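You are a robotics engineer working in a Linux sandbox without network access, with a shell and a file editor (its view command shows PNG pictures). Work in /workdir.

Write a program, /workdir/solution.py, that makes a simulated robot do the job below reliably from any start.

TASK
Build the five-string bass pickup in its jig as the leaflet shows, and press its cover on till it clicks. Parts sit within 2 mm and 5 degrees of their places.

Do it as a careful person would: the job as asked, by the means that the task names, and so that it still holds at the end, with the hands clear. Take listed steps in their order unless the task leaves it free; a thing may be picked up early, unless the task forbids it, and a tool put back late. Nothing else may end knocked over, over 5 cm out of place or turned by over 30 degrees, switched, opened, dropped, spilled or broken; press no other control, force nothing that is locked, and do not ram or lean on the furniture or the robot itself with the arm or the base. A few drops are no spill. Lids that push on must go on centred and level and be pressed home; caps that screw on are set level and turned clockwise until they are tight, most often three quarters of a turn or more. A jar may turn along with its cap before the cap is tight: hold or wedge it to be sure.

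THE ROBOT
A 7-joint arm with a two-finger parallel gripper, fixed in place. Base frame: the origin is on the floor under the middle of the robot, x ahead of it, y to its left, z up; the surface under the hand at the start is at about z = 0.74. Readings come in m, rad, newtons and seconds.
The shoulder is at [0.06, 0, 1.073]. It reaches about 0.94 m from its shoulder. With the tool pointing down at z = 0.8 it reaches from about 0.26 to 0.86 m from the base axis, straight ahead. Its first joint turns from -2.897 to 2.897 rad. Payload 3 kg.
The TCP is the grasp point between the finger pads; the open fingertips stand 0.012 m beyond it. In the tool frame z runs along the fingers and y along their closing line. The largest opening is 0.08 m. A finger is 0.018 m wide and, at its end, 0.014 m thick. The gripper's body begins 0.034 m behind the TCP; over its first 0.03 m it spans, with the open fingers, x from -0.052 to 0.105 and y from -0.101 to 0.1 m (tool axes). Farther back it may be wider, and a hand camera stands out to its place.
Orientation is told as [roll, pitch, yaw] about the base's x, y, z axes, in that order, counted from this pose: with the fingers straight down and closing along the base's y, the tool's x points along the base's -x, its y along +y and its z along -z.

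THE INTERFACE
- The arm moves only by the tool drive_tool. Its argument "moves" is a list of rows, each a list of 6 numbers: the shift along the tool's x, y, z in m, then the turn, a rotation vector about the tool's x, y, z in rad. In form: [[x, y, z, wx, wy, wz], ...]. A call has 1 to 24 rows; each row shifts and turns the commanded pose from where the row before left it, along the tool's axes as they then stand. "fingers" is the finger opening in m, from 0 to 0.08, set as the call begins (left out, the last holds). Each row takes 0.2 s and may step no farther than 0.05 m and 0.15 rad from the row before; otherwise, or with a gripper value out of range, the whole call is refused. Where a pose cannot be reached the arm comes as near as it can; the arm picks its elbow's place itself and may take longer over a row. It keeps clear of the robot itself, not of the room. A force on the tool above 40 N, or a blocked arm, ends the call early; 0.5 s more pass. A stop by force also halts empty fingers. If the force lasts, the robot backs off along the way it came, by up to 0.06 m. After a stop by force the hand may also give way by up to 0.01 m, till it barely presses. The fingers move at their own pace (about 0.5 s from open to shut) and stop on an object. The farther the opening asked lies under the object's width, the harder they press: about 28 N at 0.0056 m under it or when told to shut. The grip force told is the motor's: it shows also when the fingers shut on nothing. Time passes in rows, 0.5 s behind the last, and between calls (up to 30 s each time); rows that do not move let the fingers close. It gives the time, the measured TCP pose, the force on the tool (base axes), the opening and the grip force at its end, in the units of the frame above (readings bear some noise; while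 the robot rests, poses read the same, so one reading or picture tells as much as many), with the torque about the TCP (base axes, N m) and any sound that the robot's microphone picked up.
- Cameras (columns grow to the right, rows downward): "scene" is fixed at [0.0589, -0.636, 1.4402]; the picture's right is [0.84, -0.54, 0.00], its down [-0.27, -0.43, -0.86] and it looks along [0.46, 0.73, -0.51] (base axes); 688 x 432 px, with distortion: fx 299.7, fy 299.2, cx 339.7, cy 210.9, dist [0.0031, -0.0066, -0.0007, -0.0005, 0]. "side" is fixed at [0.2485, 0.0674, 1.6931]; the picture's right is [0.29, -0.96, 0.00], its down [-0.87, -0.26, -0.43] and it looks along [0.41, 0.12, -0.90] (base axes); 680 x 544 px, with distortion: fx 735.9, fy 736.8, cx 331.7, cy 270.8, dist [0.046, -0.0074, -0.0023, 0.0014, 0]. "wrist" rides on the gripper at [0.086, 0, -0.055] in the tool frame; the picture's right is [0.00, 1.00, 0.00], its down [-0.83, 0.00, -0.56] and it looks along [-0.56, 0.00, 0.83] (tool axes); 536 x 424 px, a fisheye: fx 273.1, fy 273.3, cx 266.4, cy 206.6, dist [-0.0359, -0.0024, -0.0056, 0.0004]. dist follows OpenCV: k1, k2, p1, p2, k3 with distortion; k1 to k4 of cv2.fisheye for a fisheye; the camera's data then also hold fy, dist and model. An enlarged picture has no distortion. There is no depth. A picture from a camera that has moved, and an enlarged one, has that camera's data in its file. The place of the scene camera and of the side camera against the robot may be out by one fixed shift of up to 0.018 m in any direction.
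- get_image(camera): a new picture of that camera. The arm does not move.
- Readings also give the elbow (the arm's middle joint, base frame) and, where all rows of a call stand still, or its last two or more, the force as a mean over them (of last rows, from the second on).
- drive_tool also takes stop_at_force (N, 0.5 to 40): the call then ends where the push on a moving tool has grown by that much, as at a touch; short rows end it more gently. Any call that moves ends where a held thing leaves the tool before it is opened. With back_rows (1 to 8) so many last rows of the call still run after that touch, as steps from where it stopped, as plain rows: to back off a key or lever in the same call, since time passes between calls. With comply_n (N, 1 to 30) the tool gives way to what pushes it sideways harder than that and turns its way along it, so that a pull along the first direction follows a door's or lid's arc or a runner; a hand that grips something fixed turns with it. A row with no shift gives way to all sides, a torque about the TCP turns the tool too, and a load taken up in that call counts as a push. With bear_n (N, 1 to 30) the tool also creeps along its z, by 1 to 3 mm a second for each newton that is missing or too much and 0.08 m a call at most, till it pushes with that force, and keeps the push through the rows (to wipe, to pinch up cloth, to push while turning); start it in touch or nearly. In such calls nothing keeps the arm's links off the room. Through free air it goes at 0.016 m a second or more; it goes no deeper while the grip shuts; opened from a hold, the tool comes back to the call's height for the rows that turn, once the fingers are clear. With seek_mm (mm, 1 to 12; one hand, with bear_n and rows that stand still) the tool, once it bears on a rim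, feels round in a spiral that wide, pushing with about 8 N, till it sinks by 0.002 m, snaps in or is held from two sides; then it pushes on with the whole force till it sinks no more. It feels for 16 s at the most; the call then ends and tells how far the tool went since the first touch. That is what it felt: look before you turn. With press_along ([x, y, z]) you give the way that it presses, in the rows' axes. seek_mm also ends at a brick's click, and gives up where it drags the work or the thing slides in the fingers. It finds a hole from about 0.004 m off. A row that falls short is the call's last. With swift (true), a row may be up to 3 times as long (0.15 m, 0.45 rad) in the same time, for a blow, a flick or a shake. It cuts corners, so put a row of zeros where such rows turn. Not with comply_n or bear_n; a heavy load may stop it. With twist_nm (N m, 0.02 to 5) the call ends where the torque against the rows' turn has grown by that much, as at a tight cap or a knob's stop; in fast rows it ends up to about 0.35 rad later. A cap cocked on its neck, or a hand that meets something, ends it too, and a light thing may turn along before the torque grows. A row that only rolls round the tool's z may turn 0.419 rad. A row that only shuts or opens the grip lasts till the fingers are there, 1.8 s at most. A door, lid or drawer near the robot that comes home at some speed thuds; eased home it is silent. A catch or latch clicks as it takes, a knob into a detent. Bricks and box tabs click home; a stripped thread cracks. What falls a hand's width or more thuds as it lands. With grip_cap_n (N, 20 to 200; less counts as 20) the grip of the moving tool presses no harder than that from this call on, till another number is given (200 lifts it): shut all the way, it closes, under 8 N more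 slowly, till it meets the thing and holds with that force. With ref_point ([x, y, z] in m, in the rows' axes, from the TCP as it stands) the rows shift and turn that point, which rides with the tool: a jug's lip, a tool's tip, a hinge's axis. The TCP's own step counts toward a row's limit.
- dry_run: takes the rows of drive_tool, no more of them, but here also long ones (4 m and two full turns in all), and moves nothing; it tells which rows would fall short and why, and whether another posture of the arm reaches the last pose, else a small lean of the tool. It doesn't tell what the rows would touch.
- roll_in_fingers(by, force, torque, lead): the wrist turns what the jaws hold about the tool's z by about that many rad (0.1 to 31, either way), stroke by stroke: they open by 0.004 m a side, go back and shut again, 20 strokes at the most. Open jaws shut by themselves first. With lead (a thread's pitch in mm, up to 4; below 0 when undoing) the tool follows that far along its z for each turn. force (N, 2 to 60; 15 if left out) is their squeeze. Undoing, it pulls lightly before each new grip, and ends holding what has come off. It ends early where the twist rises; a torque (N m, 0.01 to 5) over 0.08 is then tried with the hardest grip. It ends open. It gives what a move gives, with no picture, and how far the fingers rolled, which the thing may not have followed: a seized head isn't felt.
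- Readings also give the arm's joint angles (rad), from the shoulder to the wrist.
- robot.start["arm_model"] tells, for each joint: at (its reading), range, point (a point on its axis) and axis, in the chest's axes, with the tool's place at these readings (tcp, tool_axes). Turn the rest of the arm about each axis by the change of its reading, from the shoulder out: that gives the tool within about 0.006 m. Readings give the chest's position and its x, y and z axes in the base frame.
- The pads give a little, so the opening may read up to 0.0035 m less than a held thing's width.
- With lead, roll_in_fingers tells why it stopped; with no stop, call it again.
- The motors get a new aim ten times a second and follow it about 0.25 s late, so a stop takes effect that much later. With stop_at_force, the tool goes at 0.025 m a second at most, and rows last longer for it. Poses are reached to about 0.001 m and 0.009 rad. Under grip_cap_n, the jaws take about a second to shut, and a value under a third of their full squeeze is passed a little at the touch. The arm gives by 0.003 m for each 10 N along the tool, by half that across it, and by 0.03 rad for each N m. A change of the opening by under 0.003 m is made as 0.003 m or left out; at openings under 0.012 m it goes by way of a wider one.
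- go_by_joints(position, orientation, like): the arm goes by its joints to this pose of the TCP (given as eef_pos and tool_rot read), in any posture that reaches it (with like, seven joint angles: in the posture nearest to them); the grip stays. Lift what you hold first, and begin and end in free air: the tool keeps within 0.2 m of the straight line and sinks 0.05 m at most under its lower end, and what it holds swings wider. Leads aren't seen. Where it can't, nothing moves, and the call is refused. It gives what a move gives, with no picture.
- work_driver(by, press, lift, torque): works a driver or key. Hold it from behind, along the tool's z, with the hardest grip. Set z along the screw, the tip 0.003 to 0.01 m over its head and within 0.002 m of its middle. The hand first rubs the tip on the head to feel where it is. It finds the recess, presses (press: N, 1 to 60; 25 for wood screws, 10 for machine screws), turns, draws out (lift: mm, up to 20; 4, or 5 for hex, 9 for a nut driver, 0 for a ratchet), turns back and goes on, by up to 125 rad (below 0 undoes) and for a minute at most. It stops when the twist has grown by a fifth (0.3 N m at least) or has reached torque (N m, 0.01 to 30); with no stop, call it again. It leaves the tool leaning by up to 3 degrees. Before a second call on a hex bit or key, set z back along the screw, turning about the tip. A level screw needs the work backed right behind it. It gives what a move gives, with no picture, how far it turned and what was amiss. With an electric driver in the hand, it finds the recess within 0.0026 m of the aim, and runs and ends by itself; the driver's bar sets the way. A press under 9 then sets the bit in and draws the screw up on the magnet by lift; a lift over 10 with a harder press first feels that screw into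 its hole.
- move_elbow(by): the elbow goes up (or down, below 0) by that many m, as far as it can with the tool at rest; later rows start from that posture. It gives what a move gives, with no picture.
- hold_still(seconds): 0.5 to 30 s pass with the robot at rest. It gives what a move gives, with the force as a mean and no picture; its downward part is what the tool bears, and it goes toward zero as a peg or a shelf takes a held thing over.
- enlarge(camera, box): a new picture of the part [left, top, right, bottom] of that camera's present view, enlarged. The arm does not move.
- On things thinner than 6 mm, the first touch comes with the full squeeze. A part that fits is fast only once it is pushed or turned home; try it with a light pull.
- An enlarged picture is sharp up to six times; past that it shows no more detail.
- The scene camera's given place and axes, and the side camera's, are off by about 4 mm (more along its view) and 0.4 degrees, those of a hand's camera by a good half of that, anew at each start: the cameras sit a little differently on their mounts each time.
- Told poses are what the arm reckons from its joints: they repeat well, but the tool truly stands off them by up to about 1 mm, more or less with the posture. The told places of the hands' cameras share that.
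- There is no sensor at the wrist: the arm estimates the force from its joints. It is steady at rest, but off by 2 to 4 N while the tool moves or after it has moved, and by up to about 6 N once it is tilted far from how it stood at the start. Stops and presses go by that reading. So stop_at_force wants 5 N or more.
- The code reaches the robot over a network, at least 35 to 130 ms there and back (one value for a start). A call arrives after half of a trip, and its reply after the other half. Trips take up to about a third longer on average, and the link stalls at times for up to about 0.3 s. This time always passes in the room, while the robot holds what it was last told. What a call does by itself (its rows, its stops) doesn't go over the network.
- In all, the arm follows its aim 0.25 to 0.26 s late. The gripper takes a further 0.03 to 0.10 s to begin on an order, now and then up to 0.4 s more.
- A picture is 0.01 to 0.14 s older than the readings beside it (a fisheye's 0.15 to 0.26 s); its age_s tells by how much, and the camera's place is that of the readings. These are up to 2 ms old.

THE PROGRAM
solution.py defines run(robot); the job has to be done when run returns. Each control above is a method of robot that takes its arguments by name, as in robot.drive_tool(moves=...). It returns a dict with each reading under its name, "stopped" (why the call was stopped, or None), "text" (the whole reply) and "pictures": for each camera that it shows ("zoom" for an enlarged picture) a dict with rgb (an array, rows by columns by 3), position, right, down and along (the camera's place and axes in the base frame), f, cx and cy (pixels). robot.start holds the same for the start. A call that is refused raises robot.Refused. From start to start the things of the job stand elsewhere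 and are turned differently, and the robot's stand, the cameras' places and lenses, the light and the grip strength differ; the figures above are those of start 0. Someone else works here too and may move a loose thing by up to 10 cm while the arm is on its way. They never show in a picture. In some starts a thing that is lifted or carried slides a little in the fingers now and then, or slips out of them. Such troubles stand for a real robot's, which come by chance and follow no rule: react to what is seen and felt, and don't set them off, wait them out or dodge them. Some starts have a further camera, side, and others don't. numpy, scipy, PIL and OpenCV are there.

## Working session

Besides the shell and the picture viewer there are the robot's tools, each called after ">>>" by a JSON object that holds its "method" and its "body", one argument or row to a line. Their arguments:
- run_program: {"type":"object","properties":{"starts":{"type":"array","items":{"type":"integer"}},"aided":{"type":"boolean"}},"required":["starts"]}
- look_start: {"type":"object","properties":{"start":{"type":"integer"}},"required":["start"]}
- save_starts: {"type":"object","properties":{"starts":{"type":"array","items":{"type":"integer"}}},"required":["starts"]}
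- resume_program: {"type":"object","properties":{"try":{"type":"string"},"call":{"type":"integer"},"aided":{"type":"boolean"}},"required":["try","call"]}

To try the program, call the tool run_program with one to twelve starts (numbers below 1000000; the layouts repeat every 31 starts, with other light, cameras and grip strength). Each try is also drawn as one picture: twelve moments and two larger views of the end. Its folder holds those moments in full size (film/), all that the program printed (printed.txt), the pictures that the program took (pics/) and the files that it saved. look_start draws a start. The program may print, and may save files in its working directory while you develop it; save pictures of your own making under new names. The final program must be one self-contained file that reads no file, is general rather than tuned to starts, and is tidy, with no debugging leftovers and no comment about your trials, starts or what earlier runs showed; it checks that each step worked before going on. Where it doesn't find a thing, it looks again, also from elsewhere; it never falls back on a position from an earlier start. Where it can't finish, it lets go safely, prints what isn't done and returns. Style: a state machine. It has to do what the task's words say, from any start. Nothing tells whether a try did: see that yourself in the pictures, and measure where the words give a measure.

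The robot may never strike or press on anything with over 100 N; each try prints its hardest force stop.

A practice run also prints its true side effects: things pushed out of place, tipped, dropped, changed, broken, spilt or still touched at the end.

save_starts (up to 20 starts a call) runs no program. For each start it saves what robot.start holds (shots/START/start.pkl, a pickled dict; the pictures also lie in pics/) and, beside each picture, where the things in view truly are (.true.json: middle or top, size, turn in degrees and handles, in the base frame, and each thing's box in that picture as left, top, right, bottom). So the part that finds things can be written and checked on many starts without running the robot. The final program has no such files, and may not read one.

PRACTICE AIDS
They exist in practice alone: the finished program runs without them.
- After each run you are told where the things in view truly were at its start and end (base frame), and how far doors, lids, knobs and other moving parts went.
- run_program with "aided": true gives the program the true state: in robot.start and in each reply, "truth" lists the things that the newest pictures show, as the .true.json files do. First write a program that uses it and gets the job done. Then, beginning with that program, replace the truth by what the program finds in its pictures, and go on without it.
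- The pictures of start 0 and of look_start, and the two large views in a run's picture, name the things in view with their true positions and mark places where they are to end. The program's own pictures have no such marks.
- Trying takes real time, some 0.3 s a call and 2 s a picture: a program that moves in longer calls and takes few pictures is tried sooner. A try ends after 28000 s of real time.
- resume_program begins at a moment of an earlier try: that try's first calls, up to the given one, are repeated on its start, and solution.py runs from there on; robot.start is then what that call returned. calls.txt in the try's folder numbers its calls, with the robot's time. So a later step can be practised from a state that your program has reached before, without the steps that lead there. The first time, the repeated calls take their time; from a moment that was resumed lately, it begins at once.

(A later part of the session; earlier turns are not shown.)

>>> {"method": "run_program", "body": {
  "starts": [288,298,300,304,306,286]
}}

```text
start 288: the program ran to its end; ended at 1166 s after 682 calls; force stops 0; side effects: none; picture: runs/046_start288/film.png
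truly, at the start (base frame, m): brass baseplate middle [0.127, 0.537, 0.748], turned 105.0 degrees; bar magnet middle [0.302, 0.457, 0.743], turned 146.0 degrees; pickup coil middle [0.39, 0.42, 0.751], turned 132.0 degrees; bar magnet middle [0.596, 0.476, 0.743], turned 74.0 degrees; pickup coil middle [0.384, 0.787, 0.746], turned -91.0 degrees; steel pole middle [0.326, 0.377, 0.748], turned -141.0 degrees; steel pole middle [0.441, 0.25, 0.748], turned 102.0 degrees; steel pole middle [0.681, 0.249, 0.748], turned -41.0 degrees; steel pole middle [0.424, 0.33, 0.748], turned 133.0 degrees; steel pole middle [0.547, 0.495, 0.748], turned 177.0 degrees; steel pole middle [0.467, 0.331, 0.748], turned 4.0 degrees; steel pole middle [0.577, 0.563, 0.748], turned 104.0 degrees; steel pole middle [0.497, 0.233, 0.748], turned 164.0 degrees; steel pole middle [0.547, 0.418, 0.748], turned 110.0 degrees; steel pole middle [0.462, 0.557, 0.748], turned -125.0 degrees; pickup cover middle [0.707, 0.412, 0.75], turned 35.0 degrees
truly, at the end (base frame, m): brass baseplate middle [0.451, 0.466, 0.77], turned 135.0 degrees; bar magnet middle [0.443, 0.458, 0.767], turned 135.0 degrees; pickup coil middle [0.443, 0.458, 0.776], turned 135.0 degrees; bar magnet middle [0.46, 0.474, 0.767], turned 135.0 degrees; pickup coil middle [0.459, 0.474, 0.776], turned -45.0 degrees; steel pole middle [0.418, 0.483, 0.778], turned -154.0 degrees; steel pole middle [0.443, 0.458, 0.778], turned 122.0 degrees; steel pole middle [0.468, 0.433, 0.778], turned -11.0 degrees; steel pole middle [0.485, 0.45, 0.778], turned 160.0 degrees; steel pole middle [0.447, 0.487, 0.778], turned -170.0 degrees; steel pole middle [0.472, 0.462, 0.778], turned 46.0 degrees; steel pole middle [0.43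, 0.47, 0.778], turned 102.0 degrees; steel pole middle [0.455, 0.446, 0.778], turned -176.0 degrees; steel pole middle [0.46, 0.474, 0.778], turned 124.0 degrees; steel pole middle [0.435, 0.499, 0.778], turned -95.0 degrees; pickup cover middle [0.451, 0.466, 0.774], turned 135.0 degrees
The pickup is built and its cover has clicked home.

start 298: the program ran to its end; ended at 1466 s after 870 calls; force stops 0; side effects: none; picture: runs/046_start298/film.png
truly, at the start (base frame, m): brass baseplate middle [0.485, 0.134, 0.76], turned -79.0 degrees; bar magnet middle [0.71, -0.037, 0.743], turned 0.0 degrees; pickup coil middle [0.488, -0.108, 0.746], turned -31.0 degrees; bar magnet middle [0.802, -0.046, 0.743], turned -103.0 degrees; pickup coil middle [0.489, 0.022, 0.751], turned -178.0 degrees; steel pole middle [0.496, -0.309, 0.748], turned 8.0 degrees; steel pole middle [0.657, -0.244, 0.748], turned 113.0 degrees; steel pole middle [0.642, -0.287, 0.748], turned -98.0 degrees; steel pole middle [0.769, -0.156, 0.748], turned 138.0 degrees; steel pole middle [0.802, -0.374, 0.748], turned 71.0 degrees; steel pole middle [0.459, -0.169, 0.748], turned 31.0 degrees; steel pole middle [0.747, -0.314, 0.748], turned -35.0 degrees; steel pole middle [0.408, -0.405, 0.748], turned 172.0 degrees; steel pole middle [0.788, -0.228, 0.748], turned -140.0 degrees; steel pole middle [0.683, -0.358, 0.748], turned -169.0 degrees; pickup cover middle [0.727, -0.235, 0.75], turned 77.0 degrees
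truly, at the end (base frame, m): brass baseplate middle [0.598, -0.139, 0.77], turned -90.0 degrees; bar magnet middle [0.61, -0.139, 0.767], turned 90.0 degrees; pickup coil middle [0.61, -0.14, 0.776], turned 90.0 degrees; bar magnet middle [0.587, -0.139, 0.767], turned -90.0 degrees; pickup coil middle [0.587, -0.14, 0.776], turned -90.0 degrees; steel pole middle [0.609, -0.175, 0.778], turned 52.0 degrees; steel pole middle [0.61, -0.105, 0.778], turned 110.0 degrees; steel pole middle [0.61, -0.14, 0.778], turned -34.0 degrees; steel pole middle [0.61, -0.157, 0.778], turned 166.0 degrees; steel pole middle [0.587, -0.139, 0.778], turned 125.0 degrees; steel pole middle [0.61, -0.122, 0.778], turned 76.0 degrees; steel pole middle [0.587, -0.122, 0.778], turned 31.0 degrees; steel pole middle [0.587, -0.157, 0.778], turned -145.0 degrees; steel pole middle [0.587, -0.104, 0.778], turned -123.0 degrees; steel pole middle [0.586, -0.174, 0.778], turned 158.0 degrees; pickup cover middle [0.598, -0.139, 0.774], turned 90.0 degrees
The pickup is built and its cover has clicked home.

start 300: the program ran to its end; ended at 1236 s after 699 calls; force stops 0; side effects: none; picture: runs/046_start300/film.png
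truly, at the start (base frame, m): brass baseplate middle [0.539, -0.054, 0.76], turned -67.0 degrees; bar magnet middle [0.496, -0.207, 0.743], turned -143.0 degrees; pickup coil middle [0.666, 0.065, 0.746], turned 173.0 degrees; bar magnet middle [0.687, -0.068, 0.743], turned -5.0 degrees; pickup coil middle [0.784, 0.033, 0.751], turned 126.0 degrees; steel pole middle [0.643, -0.303, 0.748], turned 167.0 degrees; steel pole middle [0.409, -0.213, 0.748], turned 56.0 degrees; steel pole middle [0.684, -0.47, 0.748], turned 27.0 degrees; steel pole middle [0.457, -0.136, 0.748], turned 62.0 degrees; steel pole middle [0.475, -0.541, 0.748], turned -12.0 degrees; steel pole middle [0.555, -0.516, 0.748], turned -156.0 degrees; steel pole middle [0.742, -0.421, 0.748], turned -46.0 degrees; steel pole middle [0.67, -0.391, 0.748], turned 114.0 degrees; steel pole middle [0.67, -0.328, 0.748], turned -97.0 degrees; steel pole middle [0.679, -0.277, 0.748], turned -144.0 degrees; pickup cover middle [0.744, -0.132, 0.75], turned -149.0 degrees
truly, at the end (base frame, m): brass baseplate middle [0.598, -0.19, 0.77], turned -90.0 degrees; bar magnet middle [0.61, -0.19, 0.767], turned -90.0 degrees; pickup coil middle [0.61, -0.19, 0.776], turned -90.0 degrees; bar magnet middle [0.587, -0.191, 0.767], turned 90.0 degrees; pickup coil middle [0.587, -0.191, 0.776], turned 90.0 degrees; steel pole middle [0.61, -0.172, 0.778], turned -149.0 degrees; steel pole middle [0.61, -0.225, 0.778], turned 101.0 degrees; steel pole middle [0.587, -0.19, 0.778], turned 41.0 degrees; steel pole middle [0.61, -0.19, 0.778], turned 92.0 degrees; steel pole middle [0.587, -0.225, 0.778], turned 53.0 degrees; steel pole middle [0.586, -0.208, 0.778], turned -117.0 degrees; steel pole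 middle [0.587, -0.173, 0.778], turned 1.0 degrees; steel pole middle [0.587, -0.155, 0.778], turned 114.0 degrees; steel pole middle [0.61, -0.208, 0.778], turned -53.0 degrees; steel pole middle [0.61, -0.155, 0.778], turned -129.0 degrees; pickup cover middle [0.598, -0.19, 0.774], turned -90.0 degrees
The pickup is built and its cover has clicked home.

start 304: the program ran to its end; ended at 1192 s after 680 calls; force stops 0; side effects: none; picture: runs/046_start304/film.png
truly, at the start (base frame, m): brass baseplate middle [0.624, 0.053, 0.757], turned 0.0 degrees; bar magnet middle [0.778, -0.024, 0.746], turned 94.0 degrees; pickup coil middle [0.685, -0.064, 0.746], turned -169.0 degrees; bar magnet middle [0.543, -0.188, 0.755], turned -139.0 degrees; pickup coil middle [0.683, -0.229, 0.754], turned -32.0 degrees; steel pole middle [0.52, -0.264, 0.748], turned -70.0 degrees; steel pole middle [0.643, -0.489, 0.748], turned 144.0 degrees; steel pole middle [0.398, -0.153, 0.748], turned 5.0 degrees; steel pole middle [0.539, -0.349, 0.756], turned 22.0 degrees; steel pole middle [0.448, -0.335, 0.748], turned 136.0 degrees; steel pole middle [0.443, -0.172, 0.748], turned 102.0 degrees; steel pole middle [0.48, -0.13, 0.748], turned 114.0 degrees; steel pole middle [0.697, -0.286, 0.748], turned 114.0 degrees; steel pole middle [0.688, -0.155, 0.748], turned -90.0 degrees; steel pole middle [0.555, -0.094, 0.748], turned 19.0 degrees; pickup cover middle [0.711, -0.387, 0.75], turned 88.0 degrees
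truly, at the end (base frame, m): brass baseplate middle [0.598, -0.19, 0.77], turned 90.0 degrees; bar magnet middle [0.587, -0.19, 0.767], turned 90.0 degrees; pickup coil middle [0.587, -0.191, 0.776], turned -90.0 degrees; bar magnet middle [0.61, -0.19, 0.767], turned -90.0 degrees; pickup coil middle [0.61, -0.191, 0.776], turned 90.0 degrees; steel pole middle [0.61, -0.191, 0.778], turned -23.0 degrees; steel pole middle [0.586, -0.226, 0.778], turned 160.0 degrees; steel pole middle [0.586, -0.19, 0.778], turned 35.0 degrees; steel pole middle [0.587, -0.173, 0.778], turned 34.0 degrees; steel pole middle [0.587, -0.208, 0.778], turned -178.0 degrees; steel pole middle [0.587, -0.155, 0.778], turned 117.0 degrees; steel pole middle [0.61, -0.209, 0.778], turned 144.0 degrees; steel pole middle [0.61, -0.226, 0.778], turned 160.0 degrees; steel pole middle [0.61, -0.156, 0.778], turned -90.0 degrees; steel pole middle [0.61, -0.173, 0.778], turned 22.0 degrees; pickup cover middle [0.598, -0.19, 0.774], turned 90.0 degrees
The pickup is built and its cover has clicked home.

start 306: the program ran to its end; ended at 3631 s after 2336 calls; force stops 0; side effects: none; picture: runs/046_start306/film.png
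truly, at the start (base frame, m): brass baseplate middle [0.61, 0.038, 0.748], turned -3.0 degrees; bar magnet middle [0.548, -0.118, 0.752], turned -150.0 degrees; pickup coil middle [0.75, -0.069, 0.761], turned 106.0 degrees; bar magnet middle [0.54, -0.248, 0.754], turned -31.0 degrees; pickup coil middle [0.577, -0.063, 0.756], turned 179.0 degrees; steel pole middle [0.668, -0.419, 0.748], turned -128.0 degrees; steel pole middle [0.664, -0.271, 0.748], turned 4.0 degrees; steel pole middle [0.668, -0.52, 0.748], turned 31.0 degrees; steel pole middle [0.686, -0.167, 0.748], turned 97.0 degrees; steel pole middle [0.463, -0.371, 0.748], turned 111.0 degrees; steel pole middle [0.505, -0.194, 0.748], turned -125.0 degrees; steel pole middle [0.601, -0.41, 0.756], turned -129.0 degrees; steel pole middle [0.422, -0.316, 0.748], turned -169.0 degrees; steel pole middle [0.492, -0.299, 0.748], turned 24.0 degrees; steel pole middle [0.645, -0.372, 0.748], turned 152.0 degrees; pickup cover middle [0.733, -0.273, 0.75], turned 87.0 degrees
truly, at the end (base frame, m): brass baseplate middle [0.599, -0.24, 0.77], turned 90.0 degrees; bar magnet middle [0.61, -0.24, 0.767], turned -90.0 degrees; pickup coil middle [0.61, -0.24, 0.776], turned 90.0 degrees; bar magnet middle [0.587, -0.241, 0.767], turned 90.0 degrees; pickup coil middle [0.587, -0.249, 0.776], turned -92.0 degrees; steel pole middle [0.668, -0.419, 0.748], turned -128.0 degrees; steel pole middle [0.671, -0.28, 0.745], turned 43.0 degrees; steel pole middle [0.668, -0.52, 0.748], turned 31.0 degrees; steel pole middle [0.61, -0.223, 0.778], turned 126.0 degrees; steel pole middle [0.404, -0.45, 0.748], turned 111.0 degrees; steel pole middle [0.61, -0.205, 0.778], turned -111.0 degrees; steel pole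 middle [0.61, -0.276, 0.778], turned -69.0 degrees; steel pole middle [0.532, -0.238, 0.745], turned -86.0 degrees; steel pole middle [0.61, -0.24, 0.778], turned 83.0 degrees; steel pole middle [0.61, -0.258, 0.778], turned -163.0 degrees; pickup cover middle [0.733, -0.273, 0.75], turned 87.0 degrees
Not done: 1 x pole not fitted, 1 x cover not fitted, the cover has not clicked
Last trouble: a pole does not sit in its place

start 286: the program ran to its end; ended at 5113 s after 3477 calls; force stops 0; side effects: none; picture: runs/046_start286/film.png
truly, at the start (base frame, m): brass baseplate middle [0.484, -0.217, 0.748], turned 129.0 degrees; bar magnet middle [0.47, -0.058, 0.743], turned 107.0 degrees; pickup coil middle [0.771, -0.091, 0.75], turned 157.0 degrees; bar magnet middle [0.599, -0.013, 0.758], turned -51.0 degrees; pickup coil middle [0.787, 0.013, 0.758], turned 74.0 degrees; steel pole middle [0.761, -0.216, 0.748], turned 159.0 degrees; steel pole middle [0.706, -0.524, 0.748], turned 35.0 degrees; steel pole middle [0.477, -0.579, 0.748], turned 100.0 degrees; steel pole middle [0.676, -0.321, 0.748], turned 96.0 degrees; steel pole middle [0.451, -0.412, 0.748], turned 152.0 degrees; steel pole middle [0.792, -0.476, 0.748], turned -113.0 degrees; steel pole middle [0.733, -0.246, 0.748], turned -143.0 degrees; steel pole middle [0.707, -0.197, 0.748], turned -147.0 degrees; steel pole middle [0.695, -0.163, 0.748], turned -140.0 degrees; steel pole middle [0.515, -0.346, 0.748], turned 159.0 degrees; pickup cover middle [0.734, -0.355, 0.75], turned -85.0 degrees
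truly, at the end (base frame, m): brass baseplate middle [0.599, -0.239, 0.77], turned -90.0 degrees; bar magnet middle [0.61, -0.239, 0.767], turned 90.0 degrees; pickup coil middle [0.61, -0.24, 0.776], turned -90.0 degrees; bar magnet middle [0.587, -0.239, 0.767], turned -89.0 degrees; pickup coil middle [0.587, -0.239, 0.776], turned 90.0 degrees; steel pole middle [0.587, -0.204, 0.778], turned 159.0 degrees; steel pole middle [0.587, -0.239, 0.778], turned 106.0 degrees; steel pole middle [0.587, -0.274, 0.778], turned 168.0 degrees; steel pole middle [0.61, -0.204, 0.778], turned 110.0 degrees; steel pole middle [0.587, -0.222, 0.778], turned -164.0 degrees; steel pole middle [0.585, -0.257, 0.787], turned -66.0 degrees; steel pole middle [0.61, -0.257, 0.778], turned -112.0 degrees; steel pole middle [0.61, -0.222, 0.778], turned -114.0 degrees; steel pole middle [0.61, -0.239, 0.778], turned -111.0 degrees; steel pole middle [0.61, -0.275, 0.778], turned -156.0 degrees; pickup cover middle [0.734, -0.355, 0.75], turned -85.0 degrees
Not done: 1 x pole not fitted, 1 x cover not fitted, the cover has not clicked
Last trouble: the coil has been moved
```

```bash
cd /workdir && ls runs/046_start306 runs/046_start306/film && cat runs/046_start306/printed.txt | tail -20; ls runs/046_start306/pics | wc -l; ls runs/046_start286/pics | wc -l; head -5 runs/046_start306/calls.txt
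```

```text
runs/046_start306:
calls.txt
film
film.png
pics
printed.txt
solution.py

runs/046_start306/film:
00_0s.png
01_90s.png
02_191s.png
03_366s.png
04_704s.png
05_966s.png
06_1192s.png
07_1627s.png
08_2221s.png
09_2734s.png
10_3202s.png
11_3631s.png
Not done: 1 x pole not fitted, 1 x cover not fitted, the cover has not clicked
Last trouble: a pole does not sit in its place
1312
1178
1 1.8 s drive_tool
2 1.9 s enlarge
3 4.7 s drive_tool
4 4.8 s enlarge
5 8.2 s drive_tool
```

View /workdir/runs/046_start306/film.png

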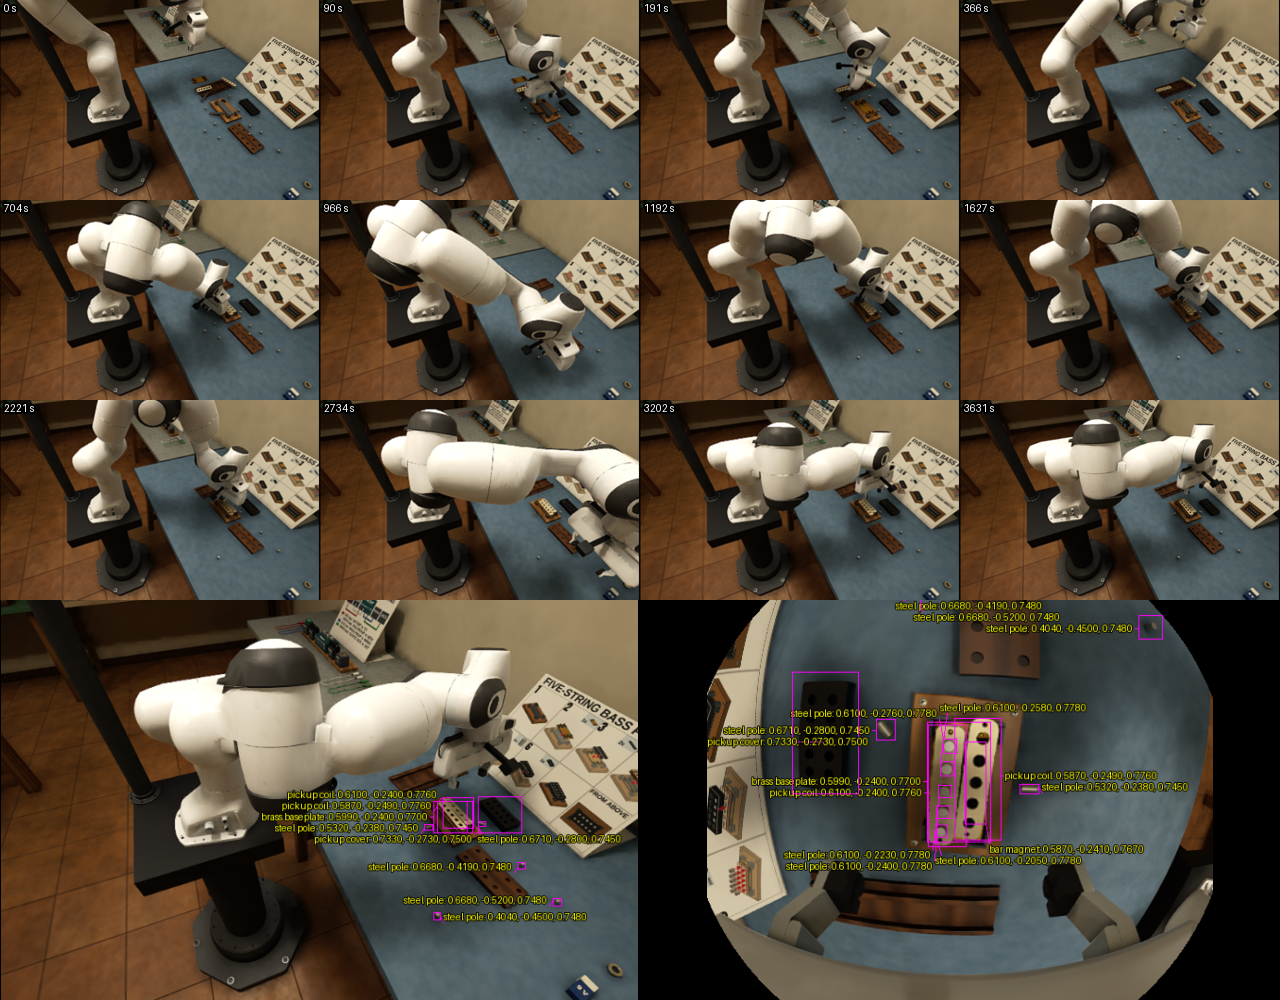

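```bash
cd /workdir && cat src/j_job.py
```

```text
# ---------------------------------------------------------------- the job, as a state machine

State = Enum("State", "LOCATE SURVEY CHOOSE EXAMINE PICK DRAG TIP INSERT SET_DOWN CHECK PRESS RECOVER FINISH END")
# state: how the part is handled; way: the poses for that; then: the state after a pick.
Plan = namedtuple("Plan", "state part way then")

MOST_SETBACKS = 24
MOST_STEPS = 400
TABLE_DROP = 1.5 * MM
# What a fit or a plan may raise when a picture gives it nothing to work on.
RECKONING_ERRORS = (ArithmeticError, LookupError, ValueError, cv2.error)
# Spots to look at (along and across the jig) and the reach of the search, for each survey in turn.
SURVEYS = [
    ([(a * s, b) for b, s in ((-0.16, 1), (0.0, -1), (0.15, 1)) for a in (-0.32, -0.16, 0, 0.16, 0.32)], (0.40, 0.30)),
    ([(a * s, b) for b, s in ((-0.24, 1), (-0.1, -1), (0.04, 1), (0.17, -1))
      for a in (-0.4, -0.24, -0.08, 0.08, 0.24, 0.4)], (0.5, 0.38)),
]
# Wrist twists (degrees, the best first) for two looks at a thing from different sides.
SIDES_TO_LOOK_FROM = ((-20, -50, 10, -85), (120, 90, 150, 60, 180))
# The part that each kind is lined up with.
BASES = {"magnet": "plate", "coil": "plate", "pole": "coil", "cover": "plate"}
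FOOTPRINT = np.array([(a * 57, b * 30, 26) for a, b in QUADRANTS]) * MM


class Job:
    """Each state is the method of its name, which gives the next state."""

    def __init__(self, robot):
        self.arm = Arm(robot)
        self.eye = Eye(self.arm)
        self.bench = None
        self.plan = None
        self.gripped = self.held = None
        self.seat = None
        self.tried = []
        self.survey_turn = 0
        self.setbacks = []

    # ------------------------------------------------------------ moves that several states use

    def go(self, goal, opening=None):
        body = [hand_points(0.08), hand_points(0.0)]
        if self.held is not None:
            body.append(apply(self.held, self.plan.part.shape.points[::3]))
        options = {} if opening is None else {"fingers": float(opening)}
        way = route(self.arm.pose, goal, self.bench.ground(), np.vstack(body))
        self.arm.follow(way[:4])
        self.arm.follow(way[4:], **options)
        self.arm.slide(goal, 20 * MM, rest=3, **options)

    def views_from_above(self, points):
        """Yields views of the points from two sides, as far as the arm can get there."""
        for twists in SIDES_TO_LOOK_FROM:
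            stand = next(vantages(self.eye, points.mean(axis=0), self.bench.ground(), twists), None)
            if stand is not None:
                self.go(stand, 0.08)
                yield self.eye.look(points, 14)

    def let_go(self):
        self.held = None
        self.arm.fingers(self.plan.way.width + RELEASE)
        self.arm.slide(shift(*way_in(self.arm.pose) * 20 * MM) @ self.arm.pose, 5 * MM)

    def find_in_hand(self, view):
        """Finds how the part sits between the fingers, in which it may have slid or swung."""
        kind, T = self.plan.part.kind, view.tool @ self.gripped
        spread = spread_of(kind, np.array([0.6, 0.6, 1.2]) * MM, 0.04)
        moves = itertools.product((0,) if kind == "pole" else (0, -6, 6, -12, 12), (0, 2, 4, 7), (0, -10, 10, -20, 20))
        hands = [shift(z=-z * MM) @ view.tool @ shift(x * MM) @ turn(Y * np.radians(pitch))
                 for x, z, pitch in sorted(moves, key=norm)]
        steps = [difference(T, hand @ self.gripped) for hand in hands]
        T, agreement = best_fit(kind, T, [view], spread, 2.5 * MM, (), steps, 0.68)
        if agreement < 0.35:
            raise Trouble(f"the {kind} does not show in the fingers")
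        self.held = inverse(view.tool) @ T

    def sight_jig(self, view, in_hand=()):
        """The jig's pose as this view shows it, and how well that agrees."""
        blockers = [*in_hand, *blockers_of(self.bench.built.values())]
        return best_fit("jig", self.bench.jig, [view], np.repeat([1.5 * MM, 0.005], 3), 2.5 * MM, blockers)

    def sight_seat(self):
        """Looks at the held part and at its seat. Gives the jig's pose as that seat bears it out."""
        bench, part = self.bench, self.plan.part
        corners = apply(self.arm.pose @ self.held, part.shape.corners)
        view = self.eye.look(np.vstack([corners, apply(bench.jig, FOOTPRINT)]), 12)
        self.find_in_hand(view)
        in_hand = [(part.shape, view.tool @ self.held)]
        jig, agreement = self.sight_jig(view, in_hand)
        if part.kind in BASES:
            base = bench.built[BASES[part.kind], self.seat // len(HOLES)]
            move = jig @ inverse(bench.jig)
            others = [(t.shape, move @ t.T) for t in [bench.frame, *bench.built.values()] if t is not base]
            spread = [0.6 * MM, 0.6 * MM, 0.2 * MM, 0.002, 0.002, 0.01]
            T, base_agreement = best_fit(base.kind, move @ base.T, [view], spread, 1.2 * MM, in_hand + others)
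            if base_agreement > 0.25:
                return T @ inverse(base.T) @ bench.jig
        if agreement < 0.3:
            raise Trouble(f"the seat for the {part.kind} does not show")
        return jig

    def centre(self, target):
        """Brings the held part to the target. What the arm's coarse steps leave is made up by a slight tilt."""
        arm, part = self.arm, self.plan.part
        play = HANDLING[part.kind].play * MM
        foot = part.shape.corners[part.shape.corners[:, 2] < 0.1 * MM]
        for attempt in range(8):
            T = arm.pose @ self.held
            misses = apply(target, foot) - apply(T, foot)
            if norm(misses[:, :2]).max() < play * (1 + attempt / 8):
                return
            miss, lever = misses.mean(axis=0) * [1, 1, 0], T[:3, 3] - arm.pose[:3, 3]
            if part.kind == "pole" and norm(miss) < 0.8 * MM:
                tilt = turn(np.cross(lever, miss) / norm(lever) ** 2)
                arm.slide(pose(arm.pose[:3, 3], (tilt @ arm.pose)[:3, :3]), rest=3)
            else:
                arm.slide(target @ inverse(self.held), rest=3)

    # ------------------------------------------------------------ the states

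    def locate(self):
        rough = find_jig(self.arm, self.eye)
        jig = calibrate(self.eye, rough, calibration_views(self.arm, self.eye, rough))
        if jig is None:
            raise Trouble("the views of the jig do not agree")
        self.bench = Bench(jig)
        return State.SURVEY

    def survey(self):
        spots, reach = SURVEYS[self.survey_turn % len(SURVEYS)]
        views = []
        for stand in survey_stands(self.eye, self.bench.jig, spots):
            if views:
                self.arm.travel(stand)
            else:
                self.go(stand, 0.08)
            views.append(self.eye.enlarge([151, 92, 381, 290]))
        has_grown = self.bench.note_poles_in_holes(views)
        self.bench.take_stock(views, *reach)
        return State.CHECK if has_grown else State.CHOOSE

    def choose(self):
        bench, kind = self.bench, self.bench.next_kind()
        if kind is None:
            return State.FINISH
        wanted = [thing for thing in bench.loose if thing.kind == kind]
        if not wanted:
            self.survey_turn += 1
            raise Trouble(f"no {kind} was found")
        self.plan = next(plans(bench, wanted, self.tried), None)
        if self.plan is None:
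            self.tried.clear()
            self.survey_turn += 1
            raise Trouble(f"no {kind} can be reached")
        return self.plan.state if self.plan.part.close_views else State.EXAMINE

    def examine(self):
        bench, part = self.bench, self.plan.part
        views, seen = [], part
        for view in self.views_from_above(part.corners):
            views.append(view)
            seen = seen_again(part, seen.T, views, bench)
            if part.on_table and seen.on_table and seen.agreement > 0.55:
                break
        if views and seen.agreement < 0.5:
            seen = bench.search_near(part, views) or seen
        if not views or not bench.is_borne_out(seen):
            bench.empty_places.append((part.kind, part.middle))
            raise Trouble(f"the {part.kind} is not where it was seen")
        bench.loose.remove(part)
        for index in bench.free_seats(part.kind):
            if bench.is_at_seat(part.kind, index, seen.T, views) and bench.is_down(part.kind, index, seen.T):
                bench.build(part.kind, index)
                return State.CHECK
        seen.close_views = views
        bench.loose.append(seen)
        return State.CHOOSE

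    def pick(self):
        arm, part, grasp = self.arm, self.plan.part, self.plan.way
        up = way_in(grasp.tool)
        rise = part.corners[:, 2].max() - apply(grasp.tool, Z * FINGERTIP)[2] + 12 * MM
        self.go(shift(*up * rise) @ grasp.tool, grasp.opening)
        tool = self.follow_part(part) @ grasp.tool
        arm.settle(shift(*up * rise) @ tool)
        skims = part.on_table and apply(tool, hand_points(grasp.width))[:, 2].min() < self.bench.table + 1.5 * MM
        touched = arm.feel(shift(*-up * 4 * MM * skims) @ tool)
        too_high = (arm.pose - tool)[:3, 3] @ up
        if touched and too_high > 2 * MM:
            self.tried.append(tool)
            raise Trouble(f"the fingers met something on their way to the {part.kind}")
        if too_high < -0.6 * MM and not skims:
            arm.slide(shift(*up * MM) @ arm.pose, rest=3)
        arm.fingers(0)
        if not -4.5 * MM < arm.opening - grasp.width < 2 * MM:
            self.tried.append(tool)
            arm.fingers(grasp.opening)
            raise Trouble(f"the fingers did not get the {part.kind}")
        self.gripped = self.held = shift(difference(arm.pose, tool)[0]) @ grasp.held
        self.bench.loose.remove(part)
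        arm.slide(shift(*up * 15 * MM) @ arm.pose, 4 * MM, rest=0)
        return self.plan.then

    def follow_part(self, part):
        """Looks at the part from just above it, and gives the move by which it is off its known pose."""
        view = self.eye.look(part.corners, 14)
        others = blockers_of(self.bench.near(part.middle, without=part))
        spread = spread_of(part.kind, 2 * MM, 0.03)
        if part.on_table:
            upright = np.abs(part.T[2, :3])
            spread *= np.r_[1 - 0.75 * upright, 0.03 + upright]
        T, agreement = best_fit(part.kind, part.T, [view], spread, 3 * MM, others)
        if agreement < 0.3:
            raise Trouble(f"the {part.kind} has been moved")
        if not part.on_table:
            T, _ = best_fit(part.kind, T, [*part.close_views, view], spread, 1.5 * MM, others)
        return T @ inverse(part.T)

    def insert(self):
        arm, bench, kind = self.arm, self.bench, self.plan.part.kind
        handling, self.seat = HANDLING[kind], bench.free_seats(kind)[0]
        ground, width = bench.ground(), self.plan.way.width

        def placing_now():
            return best_placing(self.held, width, bench.seat_goals(kind), ground, (handling.drop + 1) * MM)

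        def over(goal, height):
            return shift(z=(handling.entry + height) * MM) @ goal

        arm.clicks = 0
        placing = placing_now()
        if placing is not None:
            self.go(over(placing.goal, 10) @ inverse(self.held))
            self.sight_seat()
            placing = placing_now()
        if placing is None:
            return State.SET_DOWN
        if norm(difference(arm.pose @ self.held, placing.goal)[3:]) > 0.5:
            self.go(over(placing.goal, 10) @ inverse(self.held))
        for offset in ((0, 0), (0, 0), (0.6, 0), (-0.6, 0), (0, 0.6), (0, -0.6)):
            arm.slide(over(placing.goal, 3) @ inverse(self.held), rest=3)
            goal = self.sight_seat() @ inverse(bench.jig) @ placing.goal @ shift(*np.multiply(offset, MM))
            self.centre(over(goal, 3))
            height = (arm.pose @ self.held)[2, 3] - goal[2, 3]
            arm.feel(shift(z=placing.drop - height - 3 * MM) @ arm.pose)
            height = (arm.pose @ self.held)[2, 3] - goal[2, 3]
            if height < (handling.entry + placing.drop / MM) / 2 * MM:
                if placing.drop > 0:
                    arm.rise(1 * MM)
                bench.build(kind, self.seat)
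                self.let_go()
                if kind == "cover":
                    return State.PRESS
                return State.CHOOSE if kind == "pole" and bench.free_seats(kind) else State.CHECK
            arm.rise(3 * MM)
        return State.SET_DOWN

    def set_down(self):
        arm, bench, part = self.arm, self.bench, self.plan.part
        ground, width = bench.ground(), self.plan.way.width
        placings = (best_placing(self.held, width, bench.table_goals(part, ground, attitudes), ground, drop)
                    for drop in (TABLE_DROP, 15 * MM) for attitudes in ways_to_rest(part))
        placing = next(filter(None, placings), None)
        if placing is None:
            raise Trouble(f"there is no place to put the {part.kind}")
        self.go(shift(z=25 * MM) @ placing.tool)
        arm.feel(shift(z=-8 * MM) @ placing.tool)
        T = settle_on_table(part.shape, arm.pose @ self.held, bench.table)
        self.let_go()
        bench.loose.append(Thing(part.kind, canonical(part.kind, T), on_table=True))
        return State.CHOOSE

    def drag(self):
        arm, part = self.arm, self.plan.part
        tool, opening, path = self.plan.way
        self.tried.append(tool)
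        self.go(shift(z=25 * MM) @ tool, opening)
        self.follow_part(part)
        if not arm.feel(shift(z=-5 * MM) @ tool):
            raise Trouble(f"the {part.kind} was not felt")
        arm.rub(path, 3 * MM, 7)
        arm.rise(20 * MM)
        self.bench.loose[self.bench.loose.index(part)] = Thing(part.kind, shift(*path[-1]) @ part.T)
        return State.SURVEY

    def tip(self):
        """Strokes the part over in stages, and stops as it falls: more could stand it up again."""
        arm, part = self.arm, self.plan.part
        tool, opening, stroke = self.plan.way
        self.tried.append(tool)
        self.go(shift(z=18 * MM) @ tool, opening)
        tool = self.follow_part(part) @ tool
        arm.settle(shift(z=18 * MM) @ tool)
        if not arm.feel(shift(z=-5 * MM) @ tool):
            raise Trouble(f"the {part.kind} was not felt")
        brink = arm.pose[2, 3] - 0.2 * np.ptp(part.corners[:, 2])
        for _ in range(7):
            if arm.pose[2, 3] > brink:
                arm.rub([stroke / 7], 1 * MM, 8)
        arm.rise(20 * MM)
        return State.SURVEY

    def check(self):
        """Looks at the uppermost layer of the pickup from two sides."""
        bench, kind = self.bench, self.bench.last_kind()
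        views = list(self.views_from_above(bench.frame.corners))
        for view in views:
            view.tool = bench.jig @ inverse(self.sight_jig(view)[0]) @ view.tool
        for index in [index for other, index in bench.built if other == kind]:
            thing, T = bench.built[kind, index], bench.sight_at_seat(kind, index, views)
            is_home = T is not None and (thing.felt_home or bench.is_down(kind, index, T))
            if self.arm.clicks if kind == "cover" else is_home:
                continue
            if T is not None and thing.presses < 2:
                self.seat = index
                return State.PRESS
            del bench.built[kind, index]
            raise Trouble(f"a {kind} does not sit in its place")
        return State.CHOOSE

    def press(self):
        arm, kind = self.arm, self.bench.last_kind()
        thing = self.bench.built[kind, self.seat]
        ways = presses(thing, self.bench.ground(without=thing))
        if not ways:
            raise Trouble(f"there is no room to press on the {kind}")
        tool, opening = ways[0]
        self.go(shift(z=(HANDLING[kind].entry + 8) * MM) @ tool, opening)
        arm.settle(shift(z=(HANDLING[kind].entry + 8) * MM) @ tool)
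        arm.feel(shift(z=-4 * MM) @ tool)
        thing.presses, thing.felt_home = thing.presses + 1, arm.pose[2, 3] < tool[2, 3] + 1.2 * MM
        for force in (28, 33):
            if kind == "cover" and not arm.clicks:
                arm.feel(shift(z=-20 * MM) @ tool, force=force)
        arm.rise(20 * MM)
        return State.CHECK

    def recover(self):
        if len(self.setbacks) > MOST_SETBACKS:
            return State.FINISH
        if self.bench is None:
            return State.LOCATE
        if self.held is not None:
            self.arm.fingers(0)
            if self.arm.opening > 3 * MM:
                return State.SET_DOWN
        self.held = None
        self.arm.fingers(self.arm.opening + RELEASE)
        return State.SURVEY

    def finish(self):
        if self.held is not None:
            self.arm.feel(shift(z=self.bench.table - self.arm.pose[2, 3]) @ self.arm.pose)
            self.let_go()
        self.arm.rise(max(TABLE_GUESS + 0.16 - self.arm.pose[2, 3], 0.01), 20 * MM)
        return State.END

    def report(self):
        missing = {kind: len(self.bench.free_seats(kind) if self.bench else SEATS[kind]) for kind in SEATS}
        undone = [f"{count} x {kind} not fitted" for kind, count in missing.items() if count]
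        if undone or not self.arm.clicks:
            print("Not done:", ", ".join([*undone, "the cover has not clicked"]))
            print("Last trouble:", self.setbacks[-1] if self.setbacks else "too many steps")
        else:
            print("The pickup is built and its cover has clicked home.")


def ways_to_rest(part):
    """Sets of attitudes in which the part may be put on the table, the most useful first.

    A lying pole is best let go at a tilt from which it settles upright."""
    if not is_toppled(part):
        return [[resting(part.shape)]]
    if is_on_its_side(part):
        return [[resting(part.shape, roll=90)]]
    standing = [[resting(part.shape, pitch=end + side * tilt) for end in (0, 180) for side in (1, -1)]
                for tilt in (13, 17)]
    return standing + [[resting(part.shape, pitch=pitch) for pitch in (90, -90)]]


def plans(bench, wanted, tried):
    """Yields ways to get on with one of the wanted parts, the most direct first."""
    def carry(part, ground, goals, drop, then):
        grasp = best_grasp(part, goals, ground, drop, tried)
        if grasp:
            yield Plan(State.PICK, part, grasp, then)

    def aside(part):
        ground = bench.ground(without=part)
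        if is_on_its_side(part) and part.on_table:
            for way in sorted(tipping_ways(part, ground), key=lambda way: is_among(way[0], tried)):
                yield Plan(State.TIP, part, way, None)
        for attitudes in ways_to_rest(part):
            yield from carry(part, ground, bench.table_goals(part, ground, attitudes), TABLE_DROP, State.SET_DOWN)
        ways = presses(part, ground) if part.kind != "pole" else []
        for tool, opening in [way for way in ways if not is_among(way[0], tried)][:6]:
            path = drag_path(part, tool, opening, ground)
            if path is not None:
                yield Plan(State.DRAG, part, (tool, opening, path), None)

    strays = [thing for thing in bench.loose if bench.is_on_work(thing)]
    parts = sorted(map(bench.uppermost, strays or wanted),
                   key=lambda part: (not part.close_views, norm(part.middle - bench.jig[:3, 3])))
    for part in parts:
        if part in wanted and not is_toppled(part) and all(stray is part for stray in strays):
            drop = HANDLING[part.kind].drop * MM
            yield from carry(part, bench.ground(without=part), bench.seat_goals(part.kind), drop, State.INSERT)
    for part in parts:
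        if not part.close_views:
            yield Plan(State.EXAMINE, part, None, None)
        yield from aside(part)
    for other in bench.loose:
        if other not in parts and any(gap_between(other, part) < 30 * MM for part in parts):
            yield from aside(other)


def run(robot):
    job = Job(robot)
    state = State.LOCATE
    for step in itertools.count():
        if step == MOST_STEPS:
            state = State.FINISH
        try:
            state = getattr(job, state.name.lower())()
        except (Trouble, robot.Refused, *RECKONING_ERRORS) as trouble:
            job.setbacks.append(str(trouble))
            state = State.END if state is State.FINISH else State.RECOVER
        if state is State.END:
            break
    job.report()
```

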